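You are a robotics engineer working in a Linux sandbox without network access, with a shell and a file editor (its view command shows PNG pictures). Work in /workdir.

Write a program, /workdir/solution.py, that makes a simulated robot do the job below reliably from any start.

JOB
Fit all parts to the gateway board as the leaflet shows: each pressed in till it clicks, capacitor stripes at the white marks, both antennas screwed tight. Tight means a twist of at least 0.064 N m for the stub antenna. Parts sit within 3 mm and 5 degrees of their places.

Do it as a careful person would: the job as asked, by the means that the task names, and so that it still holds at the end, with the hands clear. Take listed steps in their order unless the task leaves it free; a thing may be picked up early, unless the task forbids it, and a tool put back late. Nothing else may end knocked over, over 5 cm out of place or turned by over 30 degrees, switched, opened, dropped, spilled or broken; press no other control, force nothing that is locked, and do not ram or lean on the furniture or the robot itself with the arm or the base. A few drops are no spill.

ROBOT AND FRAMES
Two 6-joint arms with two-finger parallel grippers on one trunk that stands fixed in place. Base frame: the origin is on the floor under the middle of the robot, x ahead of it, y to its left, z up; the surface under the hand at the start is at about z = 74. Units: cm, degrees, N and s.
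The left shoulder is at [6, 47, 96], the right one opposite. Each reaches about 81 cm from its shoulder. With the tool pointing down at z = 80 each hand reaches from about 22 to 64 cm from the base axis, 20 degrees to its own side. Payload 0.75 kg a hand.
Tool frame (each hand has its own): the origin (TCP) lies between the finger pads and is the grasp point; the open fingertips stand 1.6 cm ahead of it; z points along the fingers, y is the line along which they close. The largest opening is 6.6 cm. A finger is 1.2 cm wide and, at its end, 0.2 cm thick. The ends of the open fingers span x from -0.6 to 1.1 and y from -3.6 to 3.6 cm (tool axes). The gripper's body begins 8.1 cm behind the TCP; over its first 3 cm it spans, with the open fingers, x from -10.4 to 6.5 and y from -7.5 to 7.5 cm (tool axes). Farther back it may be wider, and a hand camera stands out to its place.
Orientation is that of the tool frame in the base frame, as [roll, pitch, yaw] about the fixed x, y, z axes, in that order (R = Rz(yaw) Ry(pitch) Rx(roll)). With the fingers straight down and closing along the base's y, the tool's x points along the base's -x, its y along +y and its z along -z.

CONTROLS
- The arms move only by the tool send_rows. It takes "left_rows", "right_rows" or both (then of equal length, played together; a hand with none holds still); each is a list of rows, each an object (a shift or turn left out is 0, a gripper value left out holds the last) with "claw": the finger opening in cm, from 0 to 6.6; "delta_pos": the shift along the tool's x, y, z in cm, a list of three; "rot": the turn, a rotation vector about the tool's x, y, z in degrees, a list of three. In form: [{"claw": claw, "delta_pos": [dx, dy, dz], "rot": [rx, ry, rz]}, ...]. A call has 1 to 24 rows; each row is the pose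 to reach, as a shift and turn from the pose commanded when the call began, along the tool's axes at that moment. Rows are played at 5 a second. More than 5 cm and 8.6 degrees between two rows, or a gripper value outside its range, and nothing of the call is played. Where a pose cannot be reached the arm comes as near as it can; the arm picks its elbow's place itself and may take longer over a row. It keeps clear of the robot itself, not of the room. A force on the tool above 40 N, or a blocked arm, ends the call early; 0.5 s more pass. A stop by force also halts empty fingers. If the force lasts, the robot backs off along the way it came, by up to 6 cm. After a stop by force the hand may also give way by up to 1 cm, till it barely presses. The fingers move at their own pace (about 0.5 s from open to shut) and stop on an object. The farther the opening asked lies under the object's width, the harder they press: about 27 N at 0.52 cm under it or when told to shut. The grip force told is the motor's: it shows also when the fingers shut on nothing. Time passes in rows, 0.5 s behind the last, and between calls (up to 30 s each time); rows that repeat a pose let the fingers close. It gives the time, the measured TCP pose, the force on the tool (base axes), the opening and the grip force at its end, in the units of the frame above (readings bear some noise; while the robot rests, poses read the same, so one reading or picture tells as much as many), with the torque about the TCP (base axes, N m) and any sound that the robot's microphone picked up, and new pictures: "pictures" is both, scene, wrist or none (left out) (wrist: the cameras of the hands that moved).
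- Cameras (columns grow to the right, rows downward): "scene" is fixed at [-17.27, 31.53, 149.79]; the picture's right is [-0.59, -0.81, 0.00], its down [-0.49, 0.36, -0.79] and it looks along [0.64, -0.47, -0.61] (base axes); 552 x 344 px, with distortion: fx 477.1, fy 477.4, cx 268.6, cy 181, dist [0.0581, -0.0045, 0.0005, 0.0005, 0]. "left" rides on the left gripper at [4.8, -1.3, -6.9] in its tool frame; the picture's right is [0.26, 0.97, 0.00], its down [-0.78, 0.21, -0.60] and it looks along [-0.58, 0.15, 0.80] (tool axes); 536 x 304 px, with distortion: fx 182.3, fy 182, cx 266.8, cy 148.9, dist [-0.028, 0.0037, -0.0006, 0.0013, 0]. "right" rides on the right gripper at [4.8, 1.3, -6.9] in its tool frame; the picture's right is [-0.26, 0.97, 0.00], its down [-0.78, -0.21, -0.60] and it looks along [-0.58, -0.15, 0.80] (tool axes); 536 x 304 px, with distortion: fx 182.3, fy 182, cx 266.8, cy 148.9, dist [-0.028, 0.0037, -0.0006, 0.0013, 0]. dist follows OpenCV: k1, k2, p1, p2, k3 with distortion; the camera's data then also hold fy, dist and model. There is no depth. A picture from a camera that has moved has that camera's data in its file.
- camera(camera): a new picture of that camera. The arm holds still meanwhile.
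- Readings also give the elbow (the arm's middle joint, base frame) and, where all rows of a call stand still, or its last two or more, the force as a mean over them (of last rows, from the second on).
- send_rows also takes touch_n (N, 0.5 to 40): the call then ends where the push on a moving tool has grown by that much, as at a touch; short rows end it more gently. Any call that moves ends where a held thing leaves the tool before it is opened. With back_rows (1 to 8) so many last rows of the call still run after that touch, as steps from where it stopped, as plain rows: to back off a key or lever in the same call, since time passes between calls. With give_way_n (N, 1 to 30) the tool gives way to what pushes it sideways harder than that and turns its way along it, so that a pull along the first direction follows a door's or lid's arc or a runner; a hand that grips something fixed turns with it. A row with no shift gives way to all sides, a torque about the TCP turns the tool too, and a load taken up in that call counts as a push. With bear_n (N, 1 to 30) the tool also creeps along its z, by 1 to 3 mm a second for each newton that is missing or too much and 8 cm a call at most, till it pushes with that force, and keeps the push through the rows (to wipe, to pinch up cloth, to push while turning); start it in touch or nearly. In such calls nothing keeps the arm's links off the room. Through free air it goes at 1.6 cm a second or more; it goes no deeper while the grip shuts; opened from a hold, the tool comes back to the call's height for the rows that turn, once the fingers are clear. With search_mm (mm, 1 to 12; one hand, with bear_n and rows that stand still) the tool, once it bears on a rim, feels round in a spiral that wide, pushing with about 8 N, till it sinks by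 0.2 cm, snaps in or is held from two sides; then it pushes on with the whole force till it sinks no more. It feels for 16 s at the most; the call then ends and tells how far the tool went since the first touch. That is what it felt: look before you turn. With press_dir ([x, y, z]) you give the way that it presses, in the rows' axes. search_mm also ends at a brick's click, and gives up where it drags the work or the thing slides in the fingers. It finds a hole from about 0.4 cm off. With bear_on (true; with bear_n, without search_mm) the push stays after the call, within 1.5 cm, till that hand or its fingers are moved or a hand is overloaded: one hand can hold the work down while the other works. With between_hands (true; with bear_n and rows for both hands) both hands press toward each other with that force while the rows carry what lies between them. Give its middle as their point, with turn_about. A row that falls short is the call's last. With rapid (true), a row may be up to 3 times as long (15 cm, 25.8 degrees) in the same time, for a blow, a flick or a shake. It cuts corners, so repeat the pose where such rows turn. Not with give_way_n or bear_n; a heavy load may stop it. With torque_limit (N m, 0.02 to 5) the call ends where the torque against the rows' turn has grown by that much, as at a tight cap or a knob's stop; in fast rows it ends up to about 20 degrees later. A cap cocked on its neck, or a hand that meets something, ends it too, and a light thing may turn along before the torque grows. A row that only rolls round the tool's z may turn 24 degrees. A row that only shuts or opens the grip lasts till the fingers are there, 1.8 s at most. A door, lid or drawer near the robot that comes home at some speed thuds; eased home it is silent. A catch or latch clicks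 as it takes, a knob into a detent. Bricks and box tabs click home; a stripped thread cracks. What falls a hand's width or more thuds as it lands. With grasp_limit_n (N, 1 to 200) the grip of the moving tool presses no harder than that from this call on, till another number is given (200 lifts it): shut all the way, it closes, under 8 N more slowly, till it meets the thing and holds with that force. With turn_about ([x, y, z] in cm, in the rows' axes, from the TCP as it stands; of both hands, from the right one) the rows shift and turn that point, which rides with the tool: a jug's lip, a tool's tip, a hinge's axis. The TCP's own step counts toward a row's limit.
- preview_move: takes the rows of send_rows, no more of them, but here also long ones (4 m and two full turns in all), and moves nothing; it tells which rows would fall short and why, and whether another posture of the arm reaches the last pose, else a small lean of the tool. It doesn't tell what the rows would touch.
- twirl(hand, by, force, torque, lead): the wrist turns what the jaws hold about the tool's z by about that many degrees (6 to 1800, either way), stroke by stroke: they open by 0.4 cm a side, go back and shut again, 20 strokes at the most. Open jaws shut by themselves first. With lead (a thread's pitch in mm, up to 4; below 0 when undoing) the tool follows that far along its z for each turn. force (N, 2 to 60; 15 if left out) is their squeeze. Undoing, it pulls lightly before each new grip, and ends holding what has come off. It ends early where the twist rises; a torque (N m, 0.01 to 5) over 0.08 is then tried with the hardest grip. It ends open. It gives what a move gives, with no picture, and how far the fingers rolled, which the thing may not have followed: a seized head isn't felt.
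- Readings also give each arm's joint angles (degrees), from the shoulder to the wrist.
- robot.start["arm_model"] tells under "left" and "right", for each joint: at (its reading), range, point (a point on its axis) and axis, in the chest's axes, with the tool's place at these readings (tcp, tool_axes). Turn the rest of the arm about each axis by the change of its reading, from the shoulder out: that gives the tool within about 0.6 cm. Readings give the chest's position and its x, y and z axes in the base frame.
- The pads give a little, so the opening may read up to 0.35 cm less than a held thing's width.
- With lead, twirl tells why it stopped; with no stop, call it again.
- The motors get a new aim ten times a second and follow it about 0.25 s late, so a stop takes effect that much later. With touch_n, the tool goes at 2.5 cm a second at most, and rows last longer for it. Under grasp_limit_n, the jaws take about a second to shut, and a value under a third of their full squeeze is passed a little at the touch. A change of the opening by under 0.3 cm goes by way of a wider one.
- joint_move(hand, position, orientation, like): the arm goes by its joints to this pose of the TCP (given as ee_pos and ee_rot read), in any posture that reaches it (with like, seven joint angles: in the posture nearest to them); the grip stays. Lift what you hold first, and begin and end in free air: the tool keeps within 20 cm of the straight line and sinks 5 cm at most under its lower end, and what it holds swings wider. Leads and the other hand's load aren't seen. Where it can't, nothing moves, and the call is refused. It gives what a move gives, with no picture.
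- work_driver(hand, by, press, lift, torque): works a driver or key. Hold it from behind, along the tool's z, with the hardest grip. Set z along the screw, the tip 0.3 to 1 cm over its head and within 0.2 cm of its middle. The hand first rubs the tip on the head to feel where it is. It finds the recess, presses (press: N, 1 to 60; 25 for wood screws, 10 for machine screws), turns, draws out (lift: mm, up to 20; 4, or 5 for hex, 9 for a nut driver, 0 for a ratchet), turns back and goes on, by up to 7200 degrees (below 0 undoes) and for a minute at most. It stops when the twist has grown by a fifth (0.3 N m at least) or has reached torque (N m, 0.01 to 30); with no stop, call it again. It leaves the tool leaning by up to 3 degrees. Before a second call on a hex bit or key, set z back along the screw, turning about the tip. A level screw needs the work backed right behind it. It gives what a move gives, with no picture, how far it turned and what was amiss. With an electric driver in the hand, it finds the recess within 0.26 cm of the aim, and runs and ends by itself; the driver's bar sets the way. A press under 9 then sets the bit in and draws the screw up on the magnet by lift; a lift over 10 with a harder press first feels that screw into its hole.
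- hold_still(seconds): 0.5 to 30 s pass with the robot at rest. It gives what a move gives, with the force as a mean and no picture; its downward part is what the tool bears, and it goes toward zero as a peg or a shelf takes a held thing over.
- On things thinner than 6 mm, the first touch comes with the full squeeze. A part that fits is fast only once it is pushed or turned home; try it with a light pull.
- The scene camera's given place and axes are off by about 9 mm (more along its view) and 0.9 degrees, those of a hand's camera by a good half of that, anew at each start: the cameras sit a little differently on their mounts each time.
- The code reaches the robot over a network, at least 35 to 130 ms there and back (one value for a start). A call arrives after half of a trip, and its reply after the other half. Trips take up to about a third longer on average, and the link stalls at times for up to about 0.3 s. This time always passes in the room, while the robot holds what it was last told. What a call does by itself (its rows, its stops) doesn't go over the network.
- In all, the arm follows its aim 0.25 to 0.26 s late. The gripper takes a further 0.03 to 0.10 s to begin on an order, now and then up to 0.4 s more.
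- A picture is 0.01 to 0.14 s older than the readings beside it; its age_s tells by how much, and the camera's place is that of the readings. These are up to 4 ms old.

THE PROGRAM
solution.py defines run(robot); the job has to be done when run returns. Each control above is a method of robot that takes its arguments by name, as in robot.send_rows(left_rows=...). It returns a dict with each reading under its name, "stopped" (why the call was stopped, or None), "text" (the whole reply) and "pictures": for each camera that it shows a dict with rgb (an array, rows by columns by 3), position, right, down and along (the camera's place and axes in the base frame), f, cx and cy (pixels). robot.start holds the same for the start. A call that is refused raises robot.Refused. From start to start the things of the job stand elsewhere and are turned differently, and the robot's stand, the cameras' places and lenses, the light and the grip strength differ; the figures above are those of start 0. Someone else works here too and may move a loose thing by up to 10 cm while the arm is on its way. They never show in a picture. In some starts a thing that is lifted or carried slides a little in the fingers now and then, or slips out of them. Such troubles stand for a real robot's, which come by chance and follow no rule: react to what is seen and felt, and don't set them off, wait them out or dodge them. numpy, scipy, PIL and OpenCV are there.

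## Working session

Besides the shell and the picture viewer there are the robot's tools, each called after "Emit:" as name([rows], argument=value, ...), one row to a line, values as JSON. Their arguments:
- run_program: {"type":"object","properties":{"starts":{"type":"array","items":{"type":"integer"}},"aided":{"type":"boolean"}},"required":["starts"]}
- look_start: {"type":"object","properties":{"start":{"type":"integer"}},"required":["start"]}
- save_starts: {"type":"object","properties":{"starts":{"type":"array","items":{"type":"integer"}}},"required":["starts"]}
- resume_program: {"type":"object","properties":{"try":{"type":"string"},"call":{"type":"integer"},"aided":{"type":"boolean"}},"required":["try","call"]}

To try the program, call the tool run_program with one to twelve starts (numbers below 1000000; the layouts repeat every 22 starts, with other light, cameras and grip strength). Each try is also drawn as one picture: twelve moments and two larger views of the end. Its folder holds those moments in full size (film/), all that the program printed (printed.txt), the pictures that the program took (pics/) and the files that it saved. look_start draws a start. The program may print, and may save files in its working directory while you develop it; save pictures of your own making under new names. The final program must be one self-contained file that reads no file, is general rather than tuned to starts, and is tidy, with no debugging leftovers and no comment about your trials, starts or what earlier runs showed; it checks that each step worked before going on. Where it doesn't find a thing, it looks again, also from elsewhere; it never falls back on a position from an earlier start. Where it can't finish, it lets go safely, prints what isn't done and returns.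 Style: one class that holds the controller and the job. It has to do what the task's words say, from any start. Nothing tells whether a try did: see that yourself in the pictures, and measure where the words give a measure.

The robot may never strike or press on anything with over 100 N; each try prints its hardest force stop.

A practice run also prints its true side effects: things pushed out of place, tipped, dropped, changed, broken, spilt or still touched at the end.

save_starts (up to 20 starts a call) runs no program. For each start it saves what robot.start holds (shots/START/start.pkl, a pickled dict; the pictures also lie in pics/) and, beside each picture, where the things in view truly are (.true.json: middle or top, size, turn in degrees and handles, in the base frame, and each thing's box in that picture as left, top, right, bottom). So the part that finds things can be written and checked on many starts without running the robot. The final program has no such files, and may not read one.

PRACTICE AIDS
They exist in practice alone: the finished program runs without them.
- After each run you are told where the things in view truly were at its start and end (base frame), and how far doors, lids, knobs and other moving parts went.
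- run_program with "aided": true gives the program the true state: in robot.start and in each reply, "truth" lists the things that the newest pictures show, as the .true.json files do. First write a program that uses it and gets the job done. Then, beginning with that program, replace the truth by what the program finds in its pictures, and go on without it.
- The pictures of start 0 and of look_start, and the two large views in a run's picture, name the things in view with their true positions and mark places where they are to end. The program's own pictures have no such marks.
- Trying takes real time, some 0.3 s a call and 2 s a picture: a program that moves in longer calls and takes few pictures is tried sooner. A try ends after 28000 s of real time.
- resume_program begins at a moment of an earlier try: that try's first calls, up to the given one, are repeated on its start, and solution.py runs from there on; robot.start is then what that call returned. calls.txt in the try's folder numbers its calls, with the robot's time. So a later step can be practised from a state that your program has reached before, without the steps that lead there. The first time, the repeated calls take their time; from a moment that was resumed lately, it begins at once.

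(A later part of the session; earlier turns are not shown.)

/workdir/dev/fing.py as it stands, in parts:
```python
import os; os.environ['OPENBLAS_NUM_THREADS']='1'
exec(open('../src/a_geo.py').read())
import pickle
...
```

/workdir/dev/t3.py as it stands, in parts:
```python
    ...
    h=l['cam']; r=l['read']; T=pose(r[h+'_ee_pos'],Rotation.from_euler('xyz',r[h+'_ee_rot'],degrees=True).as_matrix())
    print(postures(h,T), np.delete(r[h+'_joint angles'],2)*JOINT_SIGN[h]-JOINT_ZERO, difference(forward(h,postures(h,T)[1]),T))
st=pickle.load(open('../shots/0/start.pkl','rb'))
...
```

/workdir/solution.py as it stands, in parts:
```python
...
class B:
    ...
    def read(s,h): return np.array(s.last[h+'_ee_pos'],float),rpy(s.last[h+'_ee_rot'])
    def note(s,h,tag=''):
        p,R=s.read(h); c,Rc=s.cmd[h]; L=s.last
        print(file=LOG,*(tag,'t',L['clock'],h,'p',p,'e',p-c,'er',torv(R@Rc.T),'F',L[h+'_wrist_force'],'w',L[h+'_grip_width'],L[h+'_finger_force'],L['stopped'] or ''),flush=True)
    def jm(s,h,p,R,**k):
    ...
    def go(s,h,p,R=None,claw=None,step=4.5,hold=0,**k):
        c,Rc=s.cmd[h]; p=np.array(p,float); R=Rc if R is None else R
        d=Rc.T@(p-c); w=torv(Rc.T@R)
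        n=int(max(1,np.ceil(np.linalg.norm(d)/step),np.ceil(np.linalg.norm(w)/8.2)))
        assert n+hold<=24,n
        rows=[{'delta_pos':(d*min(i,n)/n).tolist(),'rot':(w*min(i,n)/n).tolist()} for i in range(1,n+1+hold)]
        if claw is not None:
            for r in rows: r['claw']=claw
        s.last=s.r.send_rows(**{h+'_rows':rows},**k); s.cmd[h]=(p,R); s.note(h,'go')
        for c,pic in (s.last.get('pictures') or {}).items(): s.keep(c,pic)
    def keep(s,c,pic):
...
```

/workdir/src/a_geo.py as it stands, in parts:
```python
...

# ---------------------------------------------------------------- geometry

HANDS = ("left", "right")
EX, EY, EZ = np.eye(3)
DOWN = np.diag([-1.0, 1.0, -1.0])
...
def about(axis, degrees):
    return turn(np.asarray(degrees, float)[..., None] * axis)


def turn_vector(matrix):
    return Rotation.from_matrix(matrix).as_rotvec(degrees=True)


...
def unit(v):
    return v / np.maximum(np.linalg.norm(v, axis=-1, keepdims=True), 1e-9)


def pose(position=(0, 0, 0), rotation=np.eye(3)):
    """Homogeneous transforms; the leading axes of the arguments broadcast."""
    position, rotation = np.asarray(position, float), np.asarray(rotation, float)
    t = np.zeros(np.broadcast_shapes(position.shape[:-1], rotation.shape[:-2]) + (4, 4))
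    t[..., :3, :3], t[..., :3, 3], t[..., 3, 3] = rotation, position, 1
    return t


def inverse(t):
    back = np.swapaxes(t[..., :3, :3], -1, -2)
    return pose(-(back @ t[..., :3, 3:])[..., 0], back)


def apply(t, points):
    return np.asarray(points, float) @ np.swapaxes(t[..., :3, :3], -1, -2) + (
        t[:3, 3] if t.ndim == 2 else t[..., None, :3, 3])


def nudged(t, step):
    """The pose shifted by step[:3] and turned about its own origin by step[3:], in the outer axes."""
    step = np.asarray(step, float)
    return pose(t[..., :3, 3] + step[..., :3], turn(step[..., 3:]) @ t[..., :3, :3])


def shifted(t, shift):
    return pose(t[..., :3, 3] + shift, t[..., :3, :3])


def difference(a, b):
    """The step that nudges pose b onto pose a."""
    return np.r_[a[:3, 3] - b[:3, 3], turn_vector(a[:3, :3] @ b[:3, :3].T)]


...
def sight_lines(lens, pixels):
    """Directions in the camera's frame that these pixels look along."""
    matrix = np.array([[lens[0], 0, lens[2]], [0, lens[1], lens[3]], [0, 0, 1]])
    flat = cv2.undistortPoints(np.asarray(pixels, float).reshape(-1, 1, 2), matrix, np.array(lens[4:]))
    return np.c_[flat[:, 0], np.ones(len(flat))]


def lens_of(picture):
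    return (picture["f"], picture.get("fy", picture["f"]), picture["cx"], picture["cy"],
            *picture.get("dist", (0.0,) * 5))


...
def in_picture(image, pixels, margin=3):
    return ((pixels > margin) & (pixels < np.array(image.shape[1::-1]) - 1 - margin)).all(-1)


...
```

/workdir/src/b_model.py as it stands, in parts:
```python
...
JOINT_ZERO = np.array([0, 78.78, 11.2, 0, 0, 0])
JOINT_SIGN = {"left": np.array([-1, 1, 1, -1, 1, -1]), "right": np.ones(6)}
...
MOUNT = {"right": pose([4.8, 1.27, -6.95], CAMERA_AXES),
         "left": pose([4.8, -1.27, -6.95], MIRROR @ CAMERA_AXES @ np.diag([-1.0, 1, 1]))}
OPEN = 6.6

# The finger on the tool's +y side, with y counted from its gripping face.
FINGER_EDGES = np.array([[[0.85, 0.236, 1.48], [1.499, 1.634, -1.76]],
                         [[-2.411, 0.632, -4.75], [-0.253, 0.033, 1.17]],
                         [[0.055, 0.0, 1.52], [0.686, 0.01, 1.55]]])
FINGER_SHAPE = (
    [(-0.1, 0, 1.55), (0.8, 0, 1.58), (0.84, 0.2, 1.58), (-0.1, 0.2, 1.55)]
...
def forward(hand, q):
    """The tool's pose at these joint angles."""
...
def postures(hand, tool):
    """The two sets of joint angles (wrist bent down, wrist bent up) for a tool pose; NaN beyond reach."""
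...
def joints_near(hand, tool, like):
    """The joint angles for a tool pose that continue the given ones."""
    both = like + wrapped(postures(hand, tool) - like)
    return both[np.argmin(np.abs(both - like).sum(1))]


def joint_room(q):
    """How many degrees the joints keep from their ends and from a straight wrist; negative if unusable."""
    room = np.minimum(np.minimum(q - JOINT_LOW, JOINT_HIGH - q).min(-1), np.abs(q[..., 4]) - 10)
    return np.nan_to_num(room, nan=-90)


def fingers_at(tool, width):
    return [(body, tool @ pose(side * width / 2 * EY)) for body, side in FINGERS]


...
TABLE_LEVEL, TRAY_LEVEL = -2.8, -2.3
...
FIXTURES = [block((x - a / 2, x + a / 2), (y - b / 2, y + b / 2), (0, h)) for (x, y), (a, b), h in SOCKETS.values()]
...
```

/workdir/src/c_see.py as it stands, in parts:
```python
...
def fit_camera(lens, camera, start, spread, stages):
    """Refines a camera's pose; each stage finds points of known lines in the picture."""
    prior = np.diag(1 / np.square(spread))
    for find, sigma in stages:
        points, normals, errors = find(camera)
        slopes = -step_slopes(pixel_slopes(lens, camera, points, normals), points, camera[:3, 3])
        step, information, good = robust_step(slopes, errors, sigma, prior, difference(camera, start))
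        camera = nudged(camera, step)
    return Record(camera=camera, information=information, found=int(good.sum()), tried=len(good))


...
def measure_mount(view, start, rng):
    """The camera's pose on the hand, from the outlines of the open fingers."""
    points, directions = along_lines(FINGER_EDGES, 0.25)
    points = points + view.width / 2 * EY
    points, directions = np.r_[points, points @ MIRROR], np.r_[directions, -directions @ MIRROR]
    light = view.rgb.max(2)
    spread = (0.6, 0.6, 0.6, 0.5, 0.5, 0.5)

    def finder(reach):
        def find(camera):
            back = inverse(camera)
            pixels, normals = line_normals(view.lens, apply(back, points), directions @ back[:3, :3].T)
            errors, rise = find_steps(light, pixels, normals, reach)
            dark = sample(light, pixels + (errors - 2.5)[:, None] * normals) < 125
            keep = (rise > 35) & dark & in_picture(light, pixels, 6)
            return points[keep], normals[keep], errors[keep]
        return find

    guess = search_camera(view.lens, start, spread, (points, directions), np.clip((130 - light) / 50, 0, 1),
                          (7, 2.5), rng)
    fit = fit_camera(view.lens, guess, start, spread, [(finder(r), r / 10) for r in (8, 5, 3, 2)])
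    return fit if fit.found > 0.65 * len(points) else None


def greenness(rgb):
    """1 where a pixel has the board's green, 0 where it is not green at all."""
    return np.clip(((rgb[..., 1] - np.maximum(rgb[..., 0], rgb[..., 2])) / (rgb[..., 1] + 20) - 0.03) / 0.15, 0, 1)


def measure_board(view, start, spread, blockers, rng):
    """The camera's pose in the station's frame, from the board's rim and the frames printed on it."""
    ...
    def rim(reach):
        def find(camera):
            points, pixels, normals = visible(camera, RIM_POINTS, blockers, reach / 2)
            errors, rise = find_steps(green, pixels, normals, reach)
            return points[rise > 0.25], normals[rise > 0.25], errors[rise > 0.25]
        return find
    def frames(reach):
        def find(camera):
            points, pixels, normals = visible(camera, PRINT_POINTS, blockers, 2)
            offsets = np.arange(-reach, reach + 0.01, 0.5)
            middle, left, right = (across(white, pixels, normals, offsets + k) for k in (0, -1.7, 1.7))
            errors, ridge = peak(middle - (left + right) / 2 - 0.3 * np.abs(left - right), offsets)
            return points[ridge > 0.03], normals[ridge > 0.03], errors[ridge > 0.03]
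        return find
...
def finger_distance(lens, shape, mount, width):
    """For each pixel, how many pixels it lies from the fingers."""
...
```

```bash
cd /workdir/src; python - <<'E'
s=open('c_see.py').read()
s=s.replace("""    for find, sigma in stages:
        points, normals, errors = find(camera)
""","""    for find, sigma in stages:
        points, normals, errors, clear = find(camera)
        points, normals, errors = points[clear], normals[clear], errors[clear]
""").replace("tried=len(good))","tried=len(clear))")
s=s.replace("""            keep = (rise > 35) & dark & in_picture(light, pixels, 6)
            return points[keep], normals[keep], errors[keep]
""","""            return points, normals, errors, (rise > 35) & dark & in_picture(light, pixels, 6)
""").replace("0.65 * len(points)","0.65 * fit.tried")
s=s.replace("return points[rise > 0.25], normals[rise > 0.25], errors[rise > 0.25]","return points, normals, errors, rise > 0.25")
s=s.replace("return points[ridge > 0.03], normals[ridge > 0.03], errors[ridge > 0.03]","return points, normals, errors, ridge > 0.03")
open('c_see.py','w').write(s)
E
cat > m_class.py <<'E'
# ---------------------------------------------------------------- the controller and the job

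class GatewayAssembler:
    """Drives both arms, keeps a calibrated picture of the bench and fits the parts one by one."""

    def __init__(self, robot):
        self.robot = robot
        self.rng = np.random.default_rng(0)
        self.arms = {hand: Record(command=None, claw=OPEN, offsets=np.zeros(6), shift=np.zeros(3), mount=MOUNT[hand],
                                  mount_fits=[], board_fits=[], lag_data=[], lag=LAG_PRIOR.copy(), masks={}, held=None)
                     for hand in HANDS}
        self.station = None
        self.take(robot.start)
        for hand, arm in self.arms.items():
            arm.command = arm.reading

    # ------------------------------------------------------------ readings and motion

    def take(self, reply):
        """Notes the readings of a reply."""
        self.reply = reply
        for hand, arm in self.arms.items():
            axes = Rotation.from_euler("xyz", reply[hand + "_ee_rot"], degrees=True).as_matrix()
            arm.reading = pose(reply[hand + "_ee_pos"], axes)
            coarse = np.delete(reply[hand + "_joint angles"], 2) * JOINT_SIGN[hand] - JOINT_ZERO
            exact = joints_near(hand, arm.reading, coarse)
            arm.q = exact if np.abs(exact - coarse).max() < 1.5 else coarse
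            arm.width = reply[hand + "_grip_width"]
            arm.force = np.array(reply.get(hand + "_mean force") or reply[hand + "_wrist_force"], float)
        return reply

    def tool_at(self, hand, q):
        arm = self.arms[hand]
        return shifted(forward(hand, q + arm.offsets), arm.shift)

    def tool(self, hand):
        """Where the tool truly is."""
        return self.tool_at(hand, self.arms[hand].q)

    def joints_for(self, hand, tool, like):
        """The joint readings at which the tool truly has this pose."""
        arm = self.arms[hand]
        return joints_near(hand, shifted(tool, -arm.shift), like + arm.offsets) - arm.offsets

    def aim_for(self, hand, q, travel):
        """The joint command that comes to rest at q after this travel, against weight and friction."""
        return q - (self.arms[hand].lag * lag_terms(q, np.clip(travel / 0.15, -1, 1))).sum(1)

    def learn_lag(self, hand, aim, travel):
        """Refits the model of how far each joint trails its command."""
        arm = self.arms[hand]
        arm.lag_data.append((lag_terms(arm.q, np.sign(travel)), arm.q - aim, np.abs(travel) > 0.4))
        terms, lags, moved = (np.array(column) for column in zip(*arm.lag_data[-60:]))
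        for j in range(6):
            use = moved[:, j] & (np.abs(lags[:, j] - terms[:, j] @ LAG_PRIOR[j]) < 1.5)
            a, b = terms[use, j], lags[use, j]
            arm.lag[j] += np.linalg.solve(a.T @ a + 0.7 * np.eye(3),
                                          a.T @ (b - a @ arm.lag[j]) + 0.7 * (LAG_PRIOR[j] - arm.lag[j]))

    def send(self, hand, commands, claw=None, **options):
        """Plays commanded poses as rows."""
        arm = self.arms[hand]
        if claw is not None:
            arm.claw = float(np.clip(claw, 0, OPEN))
        steps = [inverse(arm.command) @ command for command in commands]
        rows = [{"claw": arm.claw, "delta_pos": s[:3, 3].tolist(), "rot": turn_vector(s[:3, :3]).tolist()}
                for s in steps]
        reply = self.take(self.robot.send_rows(**{hand + "_rows": rows}, **options))
        arm.command = commands[-1]
        return reply

    def glide(self, hand, goal, stride=2.5, rest=0, free=True, **options):
        """Moves the tool in a straight line to a true pose."""
        arm = self.arms[hand]
        start = self.tool(hand)
        step = difference(goal, start)
        count = int(np.ceil(max(np.linalg.norm(step[:3]) / stride, np.linalg.norm(step[3:]) / 5.5, 0.01)))
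        path = [arm.q]
        for i in range(1, count + 1):
            path.append(self.joints_for(hand, nudged(start, step * i / count), path[-1]))
        path = np.array(path)
        if np.isnan(path).any() or np.abs(np.diff(path, axis=0)).max() > 25:
            raise Trouble("the %s hand cannot go straight to its goal" % hand)
        aims, travel = [], np.zeros(6)
        for before, q in zip(path, path[1:]):
            travel = np.where(travel * (q - before) > 0, travel, 0) + q - before
            aims.append(self.aim_for(hand, q, travel))
        commands = list(forward(hand, np.array(aims + aims[-1:] * rest)))
        while len(commands) > 24:
            self.send(hand, commands[:20], options.get("claw"))
            commands = commands[20:]
        reply = self.send(hand, commands, **options)
        if free and not reply["stopped"]:
            self.learn_lag(hand, aims[-1], travel)
        return reply

    def settle(self, hand, goal, within=0.1, tries=3):
        """Corrects the tool's place until it is near enough."""
        for _ in range(tries):
            if np.linalg.norm(difference(goal, self.tool(hand))[:3]) < within:
                break
            self.glide(hand, goal)

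    def swing(self, hand, q):
        """Goes by the joints to these joint readings."""
        arm = self.arms[hand]
        travel = q - arm.q
        aim = self.aim_for(hand, q, travel)
        command = forward(hand, aim)
        angles = Rotation.from_matrix(command[:3, :3]).as_euler("xyz", degrees=True)
        like = np.insert((aim + JOINT_ZERO) * JOINT_SIGN[hand], 2, 0.0)
        reply = self.take(self.robot.joint_move(hand=hand, position=command[:3, 3].tolist(),
                                                orientation=angles.tolist(), like=like.tolist()))
        arm.command = command
        if not reply["stopped"]:
            self.learn_lag(hand, aim, travel)
        return reply

    def grip(self, hand, claw, **options):
        return self.send(hand, [self.arms[hand].command], claw, **options)

    # ------------------------------------------------------------ pictures and calibration

    def view_of(self, hand):
        """The hand camera's picture in the last reply."""
        arm, picture = self.arms[hand], self.reply["pictures"][hand]
        view = Record(hand=hand, rgb=picture["rgb"].astype(np.float32), lens=lens_of(picture), q=arm.q.copy(),
                      width=arm.width)
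        self.place_view(view)
        return view

    def place_view(self, view):
        """Gives a view its camera pose and finger mask by the present calibration."""
        arm = self.arms[view.hand]
        view.tool = self.tool_at(view.hand, view.q)
        view.camera = view.tool @ arm.mount
        key = (round(view.width, 1), len(arm.mount_fits))
        if key not in arm.masks:
            arm.masks[key] = finger_distance(view.lens, view.rgb.shape, arm.mount, key[0])
        view.finger_distance = arm.masks[key]

    def look(self, hand, claw=None):
        self.grip(hand, claw, pictures="wrist")
        return self.view_of(hand)

    def learn_mount(self, view):
        """Uses the fingers' outlines in a picture for the calibration."""
        arm = self.arms[view.hand]
        fit = measure_mount(view, MOUNT[view.hand], self.rng)
        if fit:
            arm.mount_fits.append(Record(camera=fit.camera, weight=weight_root(fit.information, (0.1,) * 3 + (0.2,) * 3)))
            self.calibrate()
        return fit

    def learn_board(self, view, spread):
        """Uses the board's print in a picture for the calibration; tells whether it was recognised."""
        self.place_view(view)
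        back = inverse(self.station)
        fit = measure_board(view, back @ view.camera, spread, self.board_blockers(view), self.rng)
        if fit.found < 30 or fit.found < 0.7 * fit.tried:
            return False
        self.arms[view.hand].board_fits.append(
            Record(q=view.q, camera=fit.camera, weight=weight_root(fit.information, (0.03,) * 3 + (0.08,) * 3)))
        self.calibrate()
        self.place_view(view)
        return True

    def board_blockers(self, view):
        return [(body, np.eye(4)) for body in FIXTURES]

    def calibrate(self):
        """Fits the station's place and each arm's joint offsets and camera mount to all measurements."""
        guess = np.eye(4) if self.station is None else self.station

        def unpack(x):
            station = nudged(guess, [x[0], x[1], x[2], 0, 0, x[3]])
            return station, {hand: (p[:6], p[6:9], nudged(MOUNT[hand], p[9:]))
                             for hand, p in zip(HANDS, x[4:].reshape(2, 15))}

        def errors(x):
            station, arms = unpack(x)
            parts = [x[:4] / 30, x[4:] / np.tile(CALIBRATION_SPREAD, 2)]
            if self.station is not None:
                parts.append([(station[2, 3] + TABLE_LEVEL - TABLE_HEIGHT) / 1.0])
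            for hand, (offsets, shift, mount) in arms.items():
                arm = self.arms[hand]
                parts += [fit.weight @ difference(mount, fit.camera) for fit in arm.mount_fits]
                if arm.board_fits:
                    q, seen, weight = (np.array([getattr(fit, name) for fit in arm.board_fits])
                                       for name in ("q", "camera", "weight"))
                    camera = inverse(station) @ shifted(forward(hand, q + offsets), shift) @ mount
                    miss = np.c_[camera[:, :3, 3] - seen[:, :3, 3],
                                 turn_vector(camera[:, :3, :3] @ np.swapaxes(seen[:, :3, :3], 1, 2))]
                    parts.append((weight @ miss[..., None]).ravel())
            return np.concatenate(parts)

        start = np.concatenate([np.zeros(4)] + [np.r_[arm.offsets, arm.shift, difference(arm.mount, MOUNT[hand])]
                                                for hand, arm in self.arms.items()])
        result = least_squares(errors, start, loss="soft_l1", f_scale=2.0, max_nfev=12)
        station, arms = unpack(result.x)
        self.misfit = result.fun
        if self.station is not None:
            self.station = station
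        for hand, arm in self.arms.items():
            arm.offsets, arm.shift, arm.mount = arms[hand]

E
cat >> c_see.py <<'E'

def weight_root(information, floor):
    """The matrix that weighs a measured pose, allowing for a least uncertainty."""
    covariance = np.linalg.inv(information + 1e-6 * np.eye(6)) + np.diag(np.square(floor))
    return np.linalg.cholesky(np.linalg.inv(covariance)).T

E
python - <<'E'
s=open('b_model.py').read()
s=s.replace("OPEN = 6.6\n","""OPEN = 6.6
TABLE_HEIGHT = 74.0
# How uncertain an arm is at the start: joint offsets, shift of its base, shift and turn of its camera.
CALIBRATION_SPREAD = (0.3, 0.6, 0.6, 1.5, 1.5, 2.5) + (0.1,) * 3 + (0.55,) * 3 + (0.45,) * 3
# How far each joint trails its command: constant, by the weight it bears, by its direction of travel.
LAG_PRIOR = np.array([[0, 0, -0.25], [0, 1.4, -0.8], [0, 0.5, -0.5], [0, 0, -0.15], [0, 0, -0.15], [0, 0, -0.3]])
""")
s=s.replace("def fingers_at(","""def lag_terms(q, direction):
    \"\"\"Per joint: 1, a measure of the weight's lever on it, and its direction of travel.\"\"\"
    lift, slope = np.radians([q[1], q[1] + q[2]])
    hand = forward("right", q * [0, 1, 1, 1, 1, 1])[:3, 2]
    fore = np.cos(slope) + 0.3 * hand[0]
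    roll = np.radians(q[3])
    lever = [0, 0.65 * np.cos(lift) + 0.55 * fore, fore, -hand[1] * np.cos(slope),
             hand[0] * np.cos(roll) + hand[1] * np.sin(roll) * np.sin(slope), 0]
    return np.stack([np.ones(6), lever, direction], 1)


def fingers_at(""")
open('b_model.py','w').write(s)
s=open('a_geo.py').read()
s=s.replace("# ---------------------------------------------------------------- geometry","Trouble = RuntimeError\n\n# ---------------------------------------------------------------- geometry")
open('a_geo.py','w').write(s)
E
cd ../dev; cat > dbg.py <<'E'
# ---- development harness
import pickle,time,sys,traceback
np.set_printoptions(precision=2,suppress=True,linewidth=200)
LOGF=open('log.txt','w'); VIEWS=[]; CALLS=[]; T0=time.time()
def log(*a): print(*a,file=LOGF,flush=True)
def extra(text): return ' | '.join(l for l in text.split('\n') if not l.startswith(('left_','right_','chest','clock','left joints','right joints','truth')))[:300]
class Spy:
    def __init__(s,r): s._r=r; s.start=r.start; s.Refused=r.Refused; s.n=0; s.truth=r.start.get('truth')
    def __getattr__(s,name):
        f=getattr(s._r,name)
        def g(**k):
            r=f(**k); s.n+=1
            if r.get('truth'): s.truth=r['truth']
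            CALLS.append((name,k,{a:b for a,b in r.items() if a!='pictures'}))
            return r
        return g
def hook(A):
    take=A.take; vo=A.view_of
    def t(s,r):
        take(s,r)
        if CALLS:
            n,k,_=CALLS[-1]; h=k.get('hand') or ('left' if 'left_rows' in k else 'right'); a=s.arms[h]; T=s.tool(h)
            if s.station is not None: T=inverse(s.station)@T
            o={x:y for x,y in k.items() if x not in('hand','left_rows','right_rows','position','orientation','like')}
            log(f"  #{len(CALLS)} t{r['clock']} {n[:4]}{len(k.get(h+'_rows',''))} {h[0]}",T[:3,3],'z',T[:3,2],'F',a.force.round(0),'w',a.width,r[h+'_finger_force'],o or '',extra(r['text']))
        return r
    def v(s,h):
        w=vo(s,h); VIEWS.append(dict(n=len(CALLS),hand=h,rgb=w.rgb.astype(np.uint8),lens=w.lens,q=w.q,width=w.width,truth=s.reply.get('truth'),tag=getattr(s,'tag',''))); return w
    A.take=t; A.view_of=v
hook(GatewayAssembler)
def dump(s):
    pickle.dump(dict(views=VIEWS,calls=CALLS,station=s.station,arms={h:{k:v for k,v in vars(a).items() if k not in('masks','held')} for h,a in s.arms.items()},extra=getattr(s,'extra',None)),open('log.pkl','wb'))
    log('real',time.time()-T0,'cpu',time.process_time())
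E
cat > x1.py <<'E'
def tilted(yaw,lean,toward=None): return about(EZ,yaw)@about(EY,-lean)@DOWN
def goto(s,h,p,R):
    q=postures(h,pose(p,R)); room=joint_room(q)-0.05*np.abs(q[:,3]); i=room.argmax()
    if joint_room(q[i])<0: log('skip',h,p); return False
    s.swing(h,q[i]-s.arms[h].offsets); return True
def calib(s):
    V=[]
    goto(s,'right',[27,-62,97],DOWN)
    for p,l in (([27,14,97],0),([40,16,97],0),([52,18,97],5),([60,24,97],18)):
        goto(s,'left',p,tilted(0,l)); V.append(s.look('left'))
    goto(s,'left',[25,45,100],DOWN)
    for p,l in (([27,-62,97],0),([40,-62,97],0),([53,-62,97],0),([62,-62,97],15),([60,-26,97],18),([52,-26,97],0),([40,-26,97],0),([27,-26,97],0)):
        goto(s,'right',p,tilted(0,l)); V.append(s.look('right'))
    for v in V:
        if len(s.arms[v.hand].mount_fits)<2: log('mount',v.hand,bool(s.learn_mount(v)))
    pts=[]
    for v in V:
        s.place_view(v); g=(greenness(v.rgb)>.7)&(v.finger_distance>2); vv,uu=np.nonzero(g[::2,::2])
        if not len(vv): continue
        r=sight_lines(v.lens,np.c_[uu,vv]*2)@v.camera[:3,:3].T; r=r[r[:,2]<-.4]; pts.append(v.camera[:3,3]+r*((76.8-v.camera[2,3])/r[:,2:]))
    P=np.concatenate(pts); H=np.histogram2d(P[:,0],P[:,1],[np.arange(20,90),np.arange(-90,50)])[0]>0
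    m=cv2.boxFilter(H.astype(np.float32),-1,(29,17)); i,j=np.unravel_index(cv2.GaussianBlur(m,(0,0),1).argmax(),m.shape)
    s.station=pose([20.5+i,-89.5+j,76.8]); log('guess',s.station[:3,3],m.max())
    c=s.station[:3,3].copy(); first=True
    def aimed(h,yaw,lean,target,dist):
        R=tilted(yaw,lean); d=R@unit(np.array([-.25,-.1,1])); return np.array(target)-d*dist-R@s.arms[h].mount[:3,3],R
    for yaw,lean,t,d in ((0,5,(0,0),26),(0,25,(0,0),20),(0,0,(-4,-5),16),(0,35,(0,5),15),(90,10,(0,-4),16),(-80,0,(0,-4),16),(180,-40,(0,-3),14),(90,-35,(0,0),14),(-80,-35,(0,-4),14),(70,35,(0,0),15)):
        if not goto(s,'right',*aimed('right',yaw,lean,apply(s.station,[*t,0]),d)): continue
        v=s.look('right'); ok=s.learn_board(v,(1.5,1.5,.7,2,2,3) if first else (.3,.3,.3,.7,.7,.7)); first=first and not ok
        log('board',ok,s.station[:3,3],turn_vector(s.station[:3,:3]),s.arms['right'].offsets,s.arms['right'].shift,difference(s.arms['right'].mount,MOUNT['right']),s.misfit[-6:])
    log('misfit',s.misfit[35:].reshape(-1,6))
    return V
def run(robot):
    s=GatewayAssembler(Spy(robot))
    try:
        V=calib(s)
        goto(s,'right',[27,-62,97],DOWN)
        first=True
        for yaw,lean,t,d in ((-60,35,(0,5),30),(-70,35,(0,8),24),(-30,25,(0,8),22),(-100,30,(0,10),20),(110,-40,(0,10),16),(-70,10,(0,10),16)):
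            R=tilted(yaw,lean); p=apply(s.station,[*t,0])-R@unit(np.array([-.25,.1,1]))*d-R@s.arms['left'].mount[:3,3]
            if not goto(s,'left',p,R): continue
            v=s.look('left'); ok=s.learn_board(v,(.7,.7,.7,2,2,3) if first else (.3,.3,.3,.7,.7,.7)); first=first and not ok
            log('lboard',ok,s.station[:3,3],s.arms['left'].offsets,s.arms['left'].shift,difference(s.arms['left'].mount,MOUNT['left']))
        log('misfit',s.misfit[35:].reshape(-1,6)); log(s.arms['right'].lag)
    except Exception: log(traceback.format_exc())
    dump(s)
E
cat > ../build.sh <<'E'
#!/bin/bash
# build.sh [dev scripts...]: with scripts, a development build; without, the final program
cd /workdir
if [ $# -gt 0 ]; then cat src/[a-y]_*.py dev/dbg.py "$@" > solution.py; else cat src/[a-z]_*.py > solution.py; fi
python -m py_compile solution.py && wc -l solution.py
E
chmod +x ../build.sh; ../build.sh dev/x1.py
```

```text
764 solution.py
```

Emit:
run_program(starts=[0,12,13], aided=true)

```text
start 0: the program ran to its end; ended at 86 s after 51 calls; force stops 2, the hardest at 48 N; side effects: none; picture: runs/006_start0/film.png
truly, at the start (base frame, cm): medium shield can middle [53.1, 21.1, 74.9], turned 135.0 degrees; small shield can middle [39.7, -47.1, 74.6], turned 29.0 degrees; long shield can middle [44.9, 11.1, 75.0], turned -87.0 degrees; heat sink middle [61.7, -70.5, 75.4], turned -7.0 degrees; heat sink middle [27.8, -9.3, 75.0], turned -2.0 degrees; blade fuse middle [55.2, -55.4, 74.7], turned -122.0 degrees; blade fuse middle [57.4, -8.4, 74.6], turned -84.0 degrees; three-way terminal plug middle [66.3, -35.7, 75.2], turned 34.0 degrees; four-way terminal plug middle [68.8, -16.6, 75.2], turned -12.0 degrees; five-way terminal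 plug middle [46.3, -75.4, 75.2], turned 38.0 degrees; plug-in relay middle [34.9, 0.2, 75.7], turned 88.0 degrees; plug-in relay middle [29.4, -61.6, 75.7], turned 65.0 degrees; plug-in relay middle [33.6, -20.5, 75.7], turned 96.0 degrees; capacitor middle [66.4, -48.9, 75.1], turned -135.0 degrees; capacitor middle [33.8, -40.4, 75.1], turned -65.0 degrees; radio card middle [65.9, -59.2, 74.8], turned 134.0 degrees
truly, at the end (base frame, cm): small shield can middle [39.7, -47.1, 74.6], turned 29.0 degrees; long shield can middle [44.9, 11.1, 75.0], turned -87.0 degrees; heat sink middle [61.7, -70.5, 75.4], turned -7.0 degrees; heat sink middle [27.8, -9.3, 75.0], turned -2.0 degrees; blade fuse middle [55.2, -55.4, 74.7], turned -122.0 degrees; blade fuse middle [57.4, -8.4, 74.6], turned -84.0 degrees; three-way terminal plug middle [66.3, -35.7, 75.2], turned 34.0 degrees; four-way terminal plug middle [68.8, -16.6, 75.2], turned -12.0 degrees; five-way terminal plug middle [46.3, -75.4, 75.2], turned 38.0 degrees; plug-in relay middle [34.9, 0.2, 75.7], turned 88.0 degrees; plug-in relay middle [29.4, -61.6, 75.7], turned 65.0 degrees; plug-in relay middle [33.6, -20.5, 75.7], turned 96.0 degrees; capacitor middle [66.4, -48.9, 75.1], turned -135.0 degrees; capacitor middle [33.8, -40.4, 75.1], turned -65.0 degrees; radio card middle [65.9, -59.2, 74.8], turned 134.0 degrees; radio card middle [51.7, 5.5, 75.1], turned 89.0 degrees

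start 12: the program ran to its end; ended at 103 s after 57 calls; force stops 1, the hardest at 43 N; side effects: none; picture: runs/006_start12/film.png
truly, at the start (base frame, cm): medium shield can middle [46.0, 19.6, 75.1], turned -47.0 degrees; small shield can middle [61.7, -29.3, 74.6], turned -33.0 degrees; long shield can middle [53.2, 15.1, 75.1], turned -46.0 degrees; heat sink middle [27.4, -21.4, 75.0], turned -155.0 degrees; heat sink middle [31.1, 7.6, 75.0], turned 180.0 degrees; blade fuse middle [45.8, -31.9, 74.7], turned 82.0 degrees; blade fuse middle [37.5, 8.8, 74.2], turned -35.0 degrees; three-way terminal plug middle [34.1, -16.9, 75.2], turned 20.0 degrees; four-way terminal plug middle [57.9, 23.1, 75.7], turned 174.0 degrees; five-way terminal plug middle [33.8, -28.4, 75.2], turned -136.0 degrees; plug-in relay middle [30.8, 27.3, 75.7], turned 178.0 degrees; plug-in relay middle [49.2, -39.2, 76.2], turned 50.0 degrees; plug-in relay middle [30.2, -10.8, 75.7], turned 63.0 degrees; capacitor middle [51.8, -35.8, 75.6], turned -82.0 degrees; capacitor middle [53.2, -29.8, 75.6], turned 0.0 degrees; radio card middle [54.6, -45.3, 75.1], turned -166.0 degrees
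truly, at the end (base frame, cm): medium shield can middle [46.0, 19.6, 75.1], turned -47.0 degrees; small shield can middle [61.7, -29.3, 74.6], turned -33.0 degrees; heat sink middle [27.4, -21.4, 75.0], turned -155.0 degrees; heat sink middle [31.1, 7.6, 75.0], turned 180.0 degrees; blade fuse middle [45.8, -31.9, 74.7], turned 82.0 degrees; blade fuse middle [37.5, 8.8, 74.2], turned -35.0 degrees; three-way terminal plug middle [34.1, -16.9, 75.2], turned 20.0 degrees; four-way terminal plug middle [57.9, 23.1, 75.7], turned 174.0 degrees; five-way terminal plug middle [33.8, -28.4, 75.2], turned -136.0 degrees; plug-in relay middle [30.8, 27.3, 75.7], turned 178.0 degrees; plug-in relay middle [49.2, -39.2, 76.2], turned 50.0 degrees; plug-in relay middle [30.2, -10.8, 75.7], turned 63.0 degrees; capacitor middle [51.8, -35.8, 75.6], turned -82.0 degrees; capacitor middle [53.2, -29.8, 75.6], turned 0.0 degrees; radio card middle [54.6, -45.3, 75.1], turned -166.0 degrees; radio card middle [30.8, -0.3, 74.6], turned 66.0 degrees

start 13: the program ran to its end; ended at 88 s after 51 calls; force stops 0; side effects: none; picture: runs/006_start13/film.png
truly, at the start (base frame, cm): medium shield can middle [47.0, 25.2, 74.6], turned -152.0 degrees; small shield can middle [51.2, -77.8, 74.6], turned -57.0 degrees; long shield can middle [69.6, -22.1, 74.6], turned -81.0 degrees; heat sink middle [40.1, -29.9, 75.0], turned 54.0 degrees; heat sink middle [57.4, 0.5, 75.5], turned -23.0 degrees; blade fuse middle [56.2, -74.9, 74.2], turned 23.0 degrees; blade fuse middle [40.1, -0.5, 74.2], turned -11.0 degrees; three-way terminal plug middle [60.8, -41.7, 74.9], turned -180.0 degrees; four-way terminal plug middle [31.3, 2.3, 75.2], turned 35.0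 degrees; five-way terminal plug middle [67.1, -28.2, 75.2], turned -173.0 degrees; plug-in relay middle [52.3, -6.1, 75.3], turned -50.0 degrees; plug-in relay middle [39.1, -75.4, 75.7], turned 58.0 degrees; plug-in relay middle [66.6, 8.2, 74.8], turned -172.0 degrees; capacitor middle [64.0, -59.3, 75.5], turned 134.0 degrees; capacitor middle [44.5, -42.0, 75.4], turned 123.0 degrees; radio card middle [35.8, -38.3, 74.6], turned -27.0 degrees
truly, at the end (base frame, cm): medium shield can middle [47.0, 25.2, 74.6], turned -152.0 degrees; small shield can middle [51.2, -77.8, 74.6], turned -57.0 degrees; long shield can middle [69.6, -22.1, 74.6], turned -81.0 degrees; heat sink middle [40.1, -29.9, 75.0], turned 54.0 degrees; heat sink middle [57.4, 0.5, 75.5], turned -23.0 degrees; blade fuse middle [56.2, -74.9, 74.2], turned 23.0 degrees; blade fuse middle [40.1, -0.5, 74.2], turned -11.0 degrees; three-way terminal plug middle [60.8, -41.7, 74.9], turned -180.0 degrees; four-way terminal plug middle [31.3, 2.3, 75.2], turned 35.0 degrees; five-way terminal plug middle [67.1, -28.2, 75.2], turned -173.0 degrees; plug-in relay middle [52.3, -6.1, 75.3], turned -50.0 degrees; plug-in relay middle [39.1, -75.4, 75.7], turned 58.0 degrees; plug-in relay middle [66.6, 8.2, 74.8], turned -172.0 degrees; capacitor middle [64.0, -59.3, 75.5], turned 134.0 degrees; capacitor middle [44.5, -42.0, 75.4], turned 123.0 degrees; radio card middle [35.8, -38.3, 74.6], turned -27.0 degrees
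```

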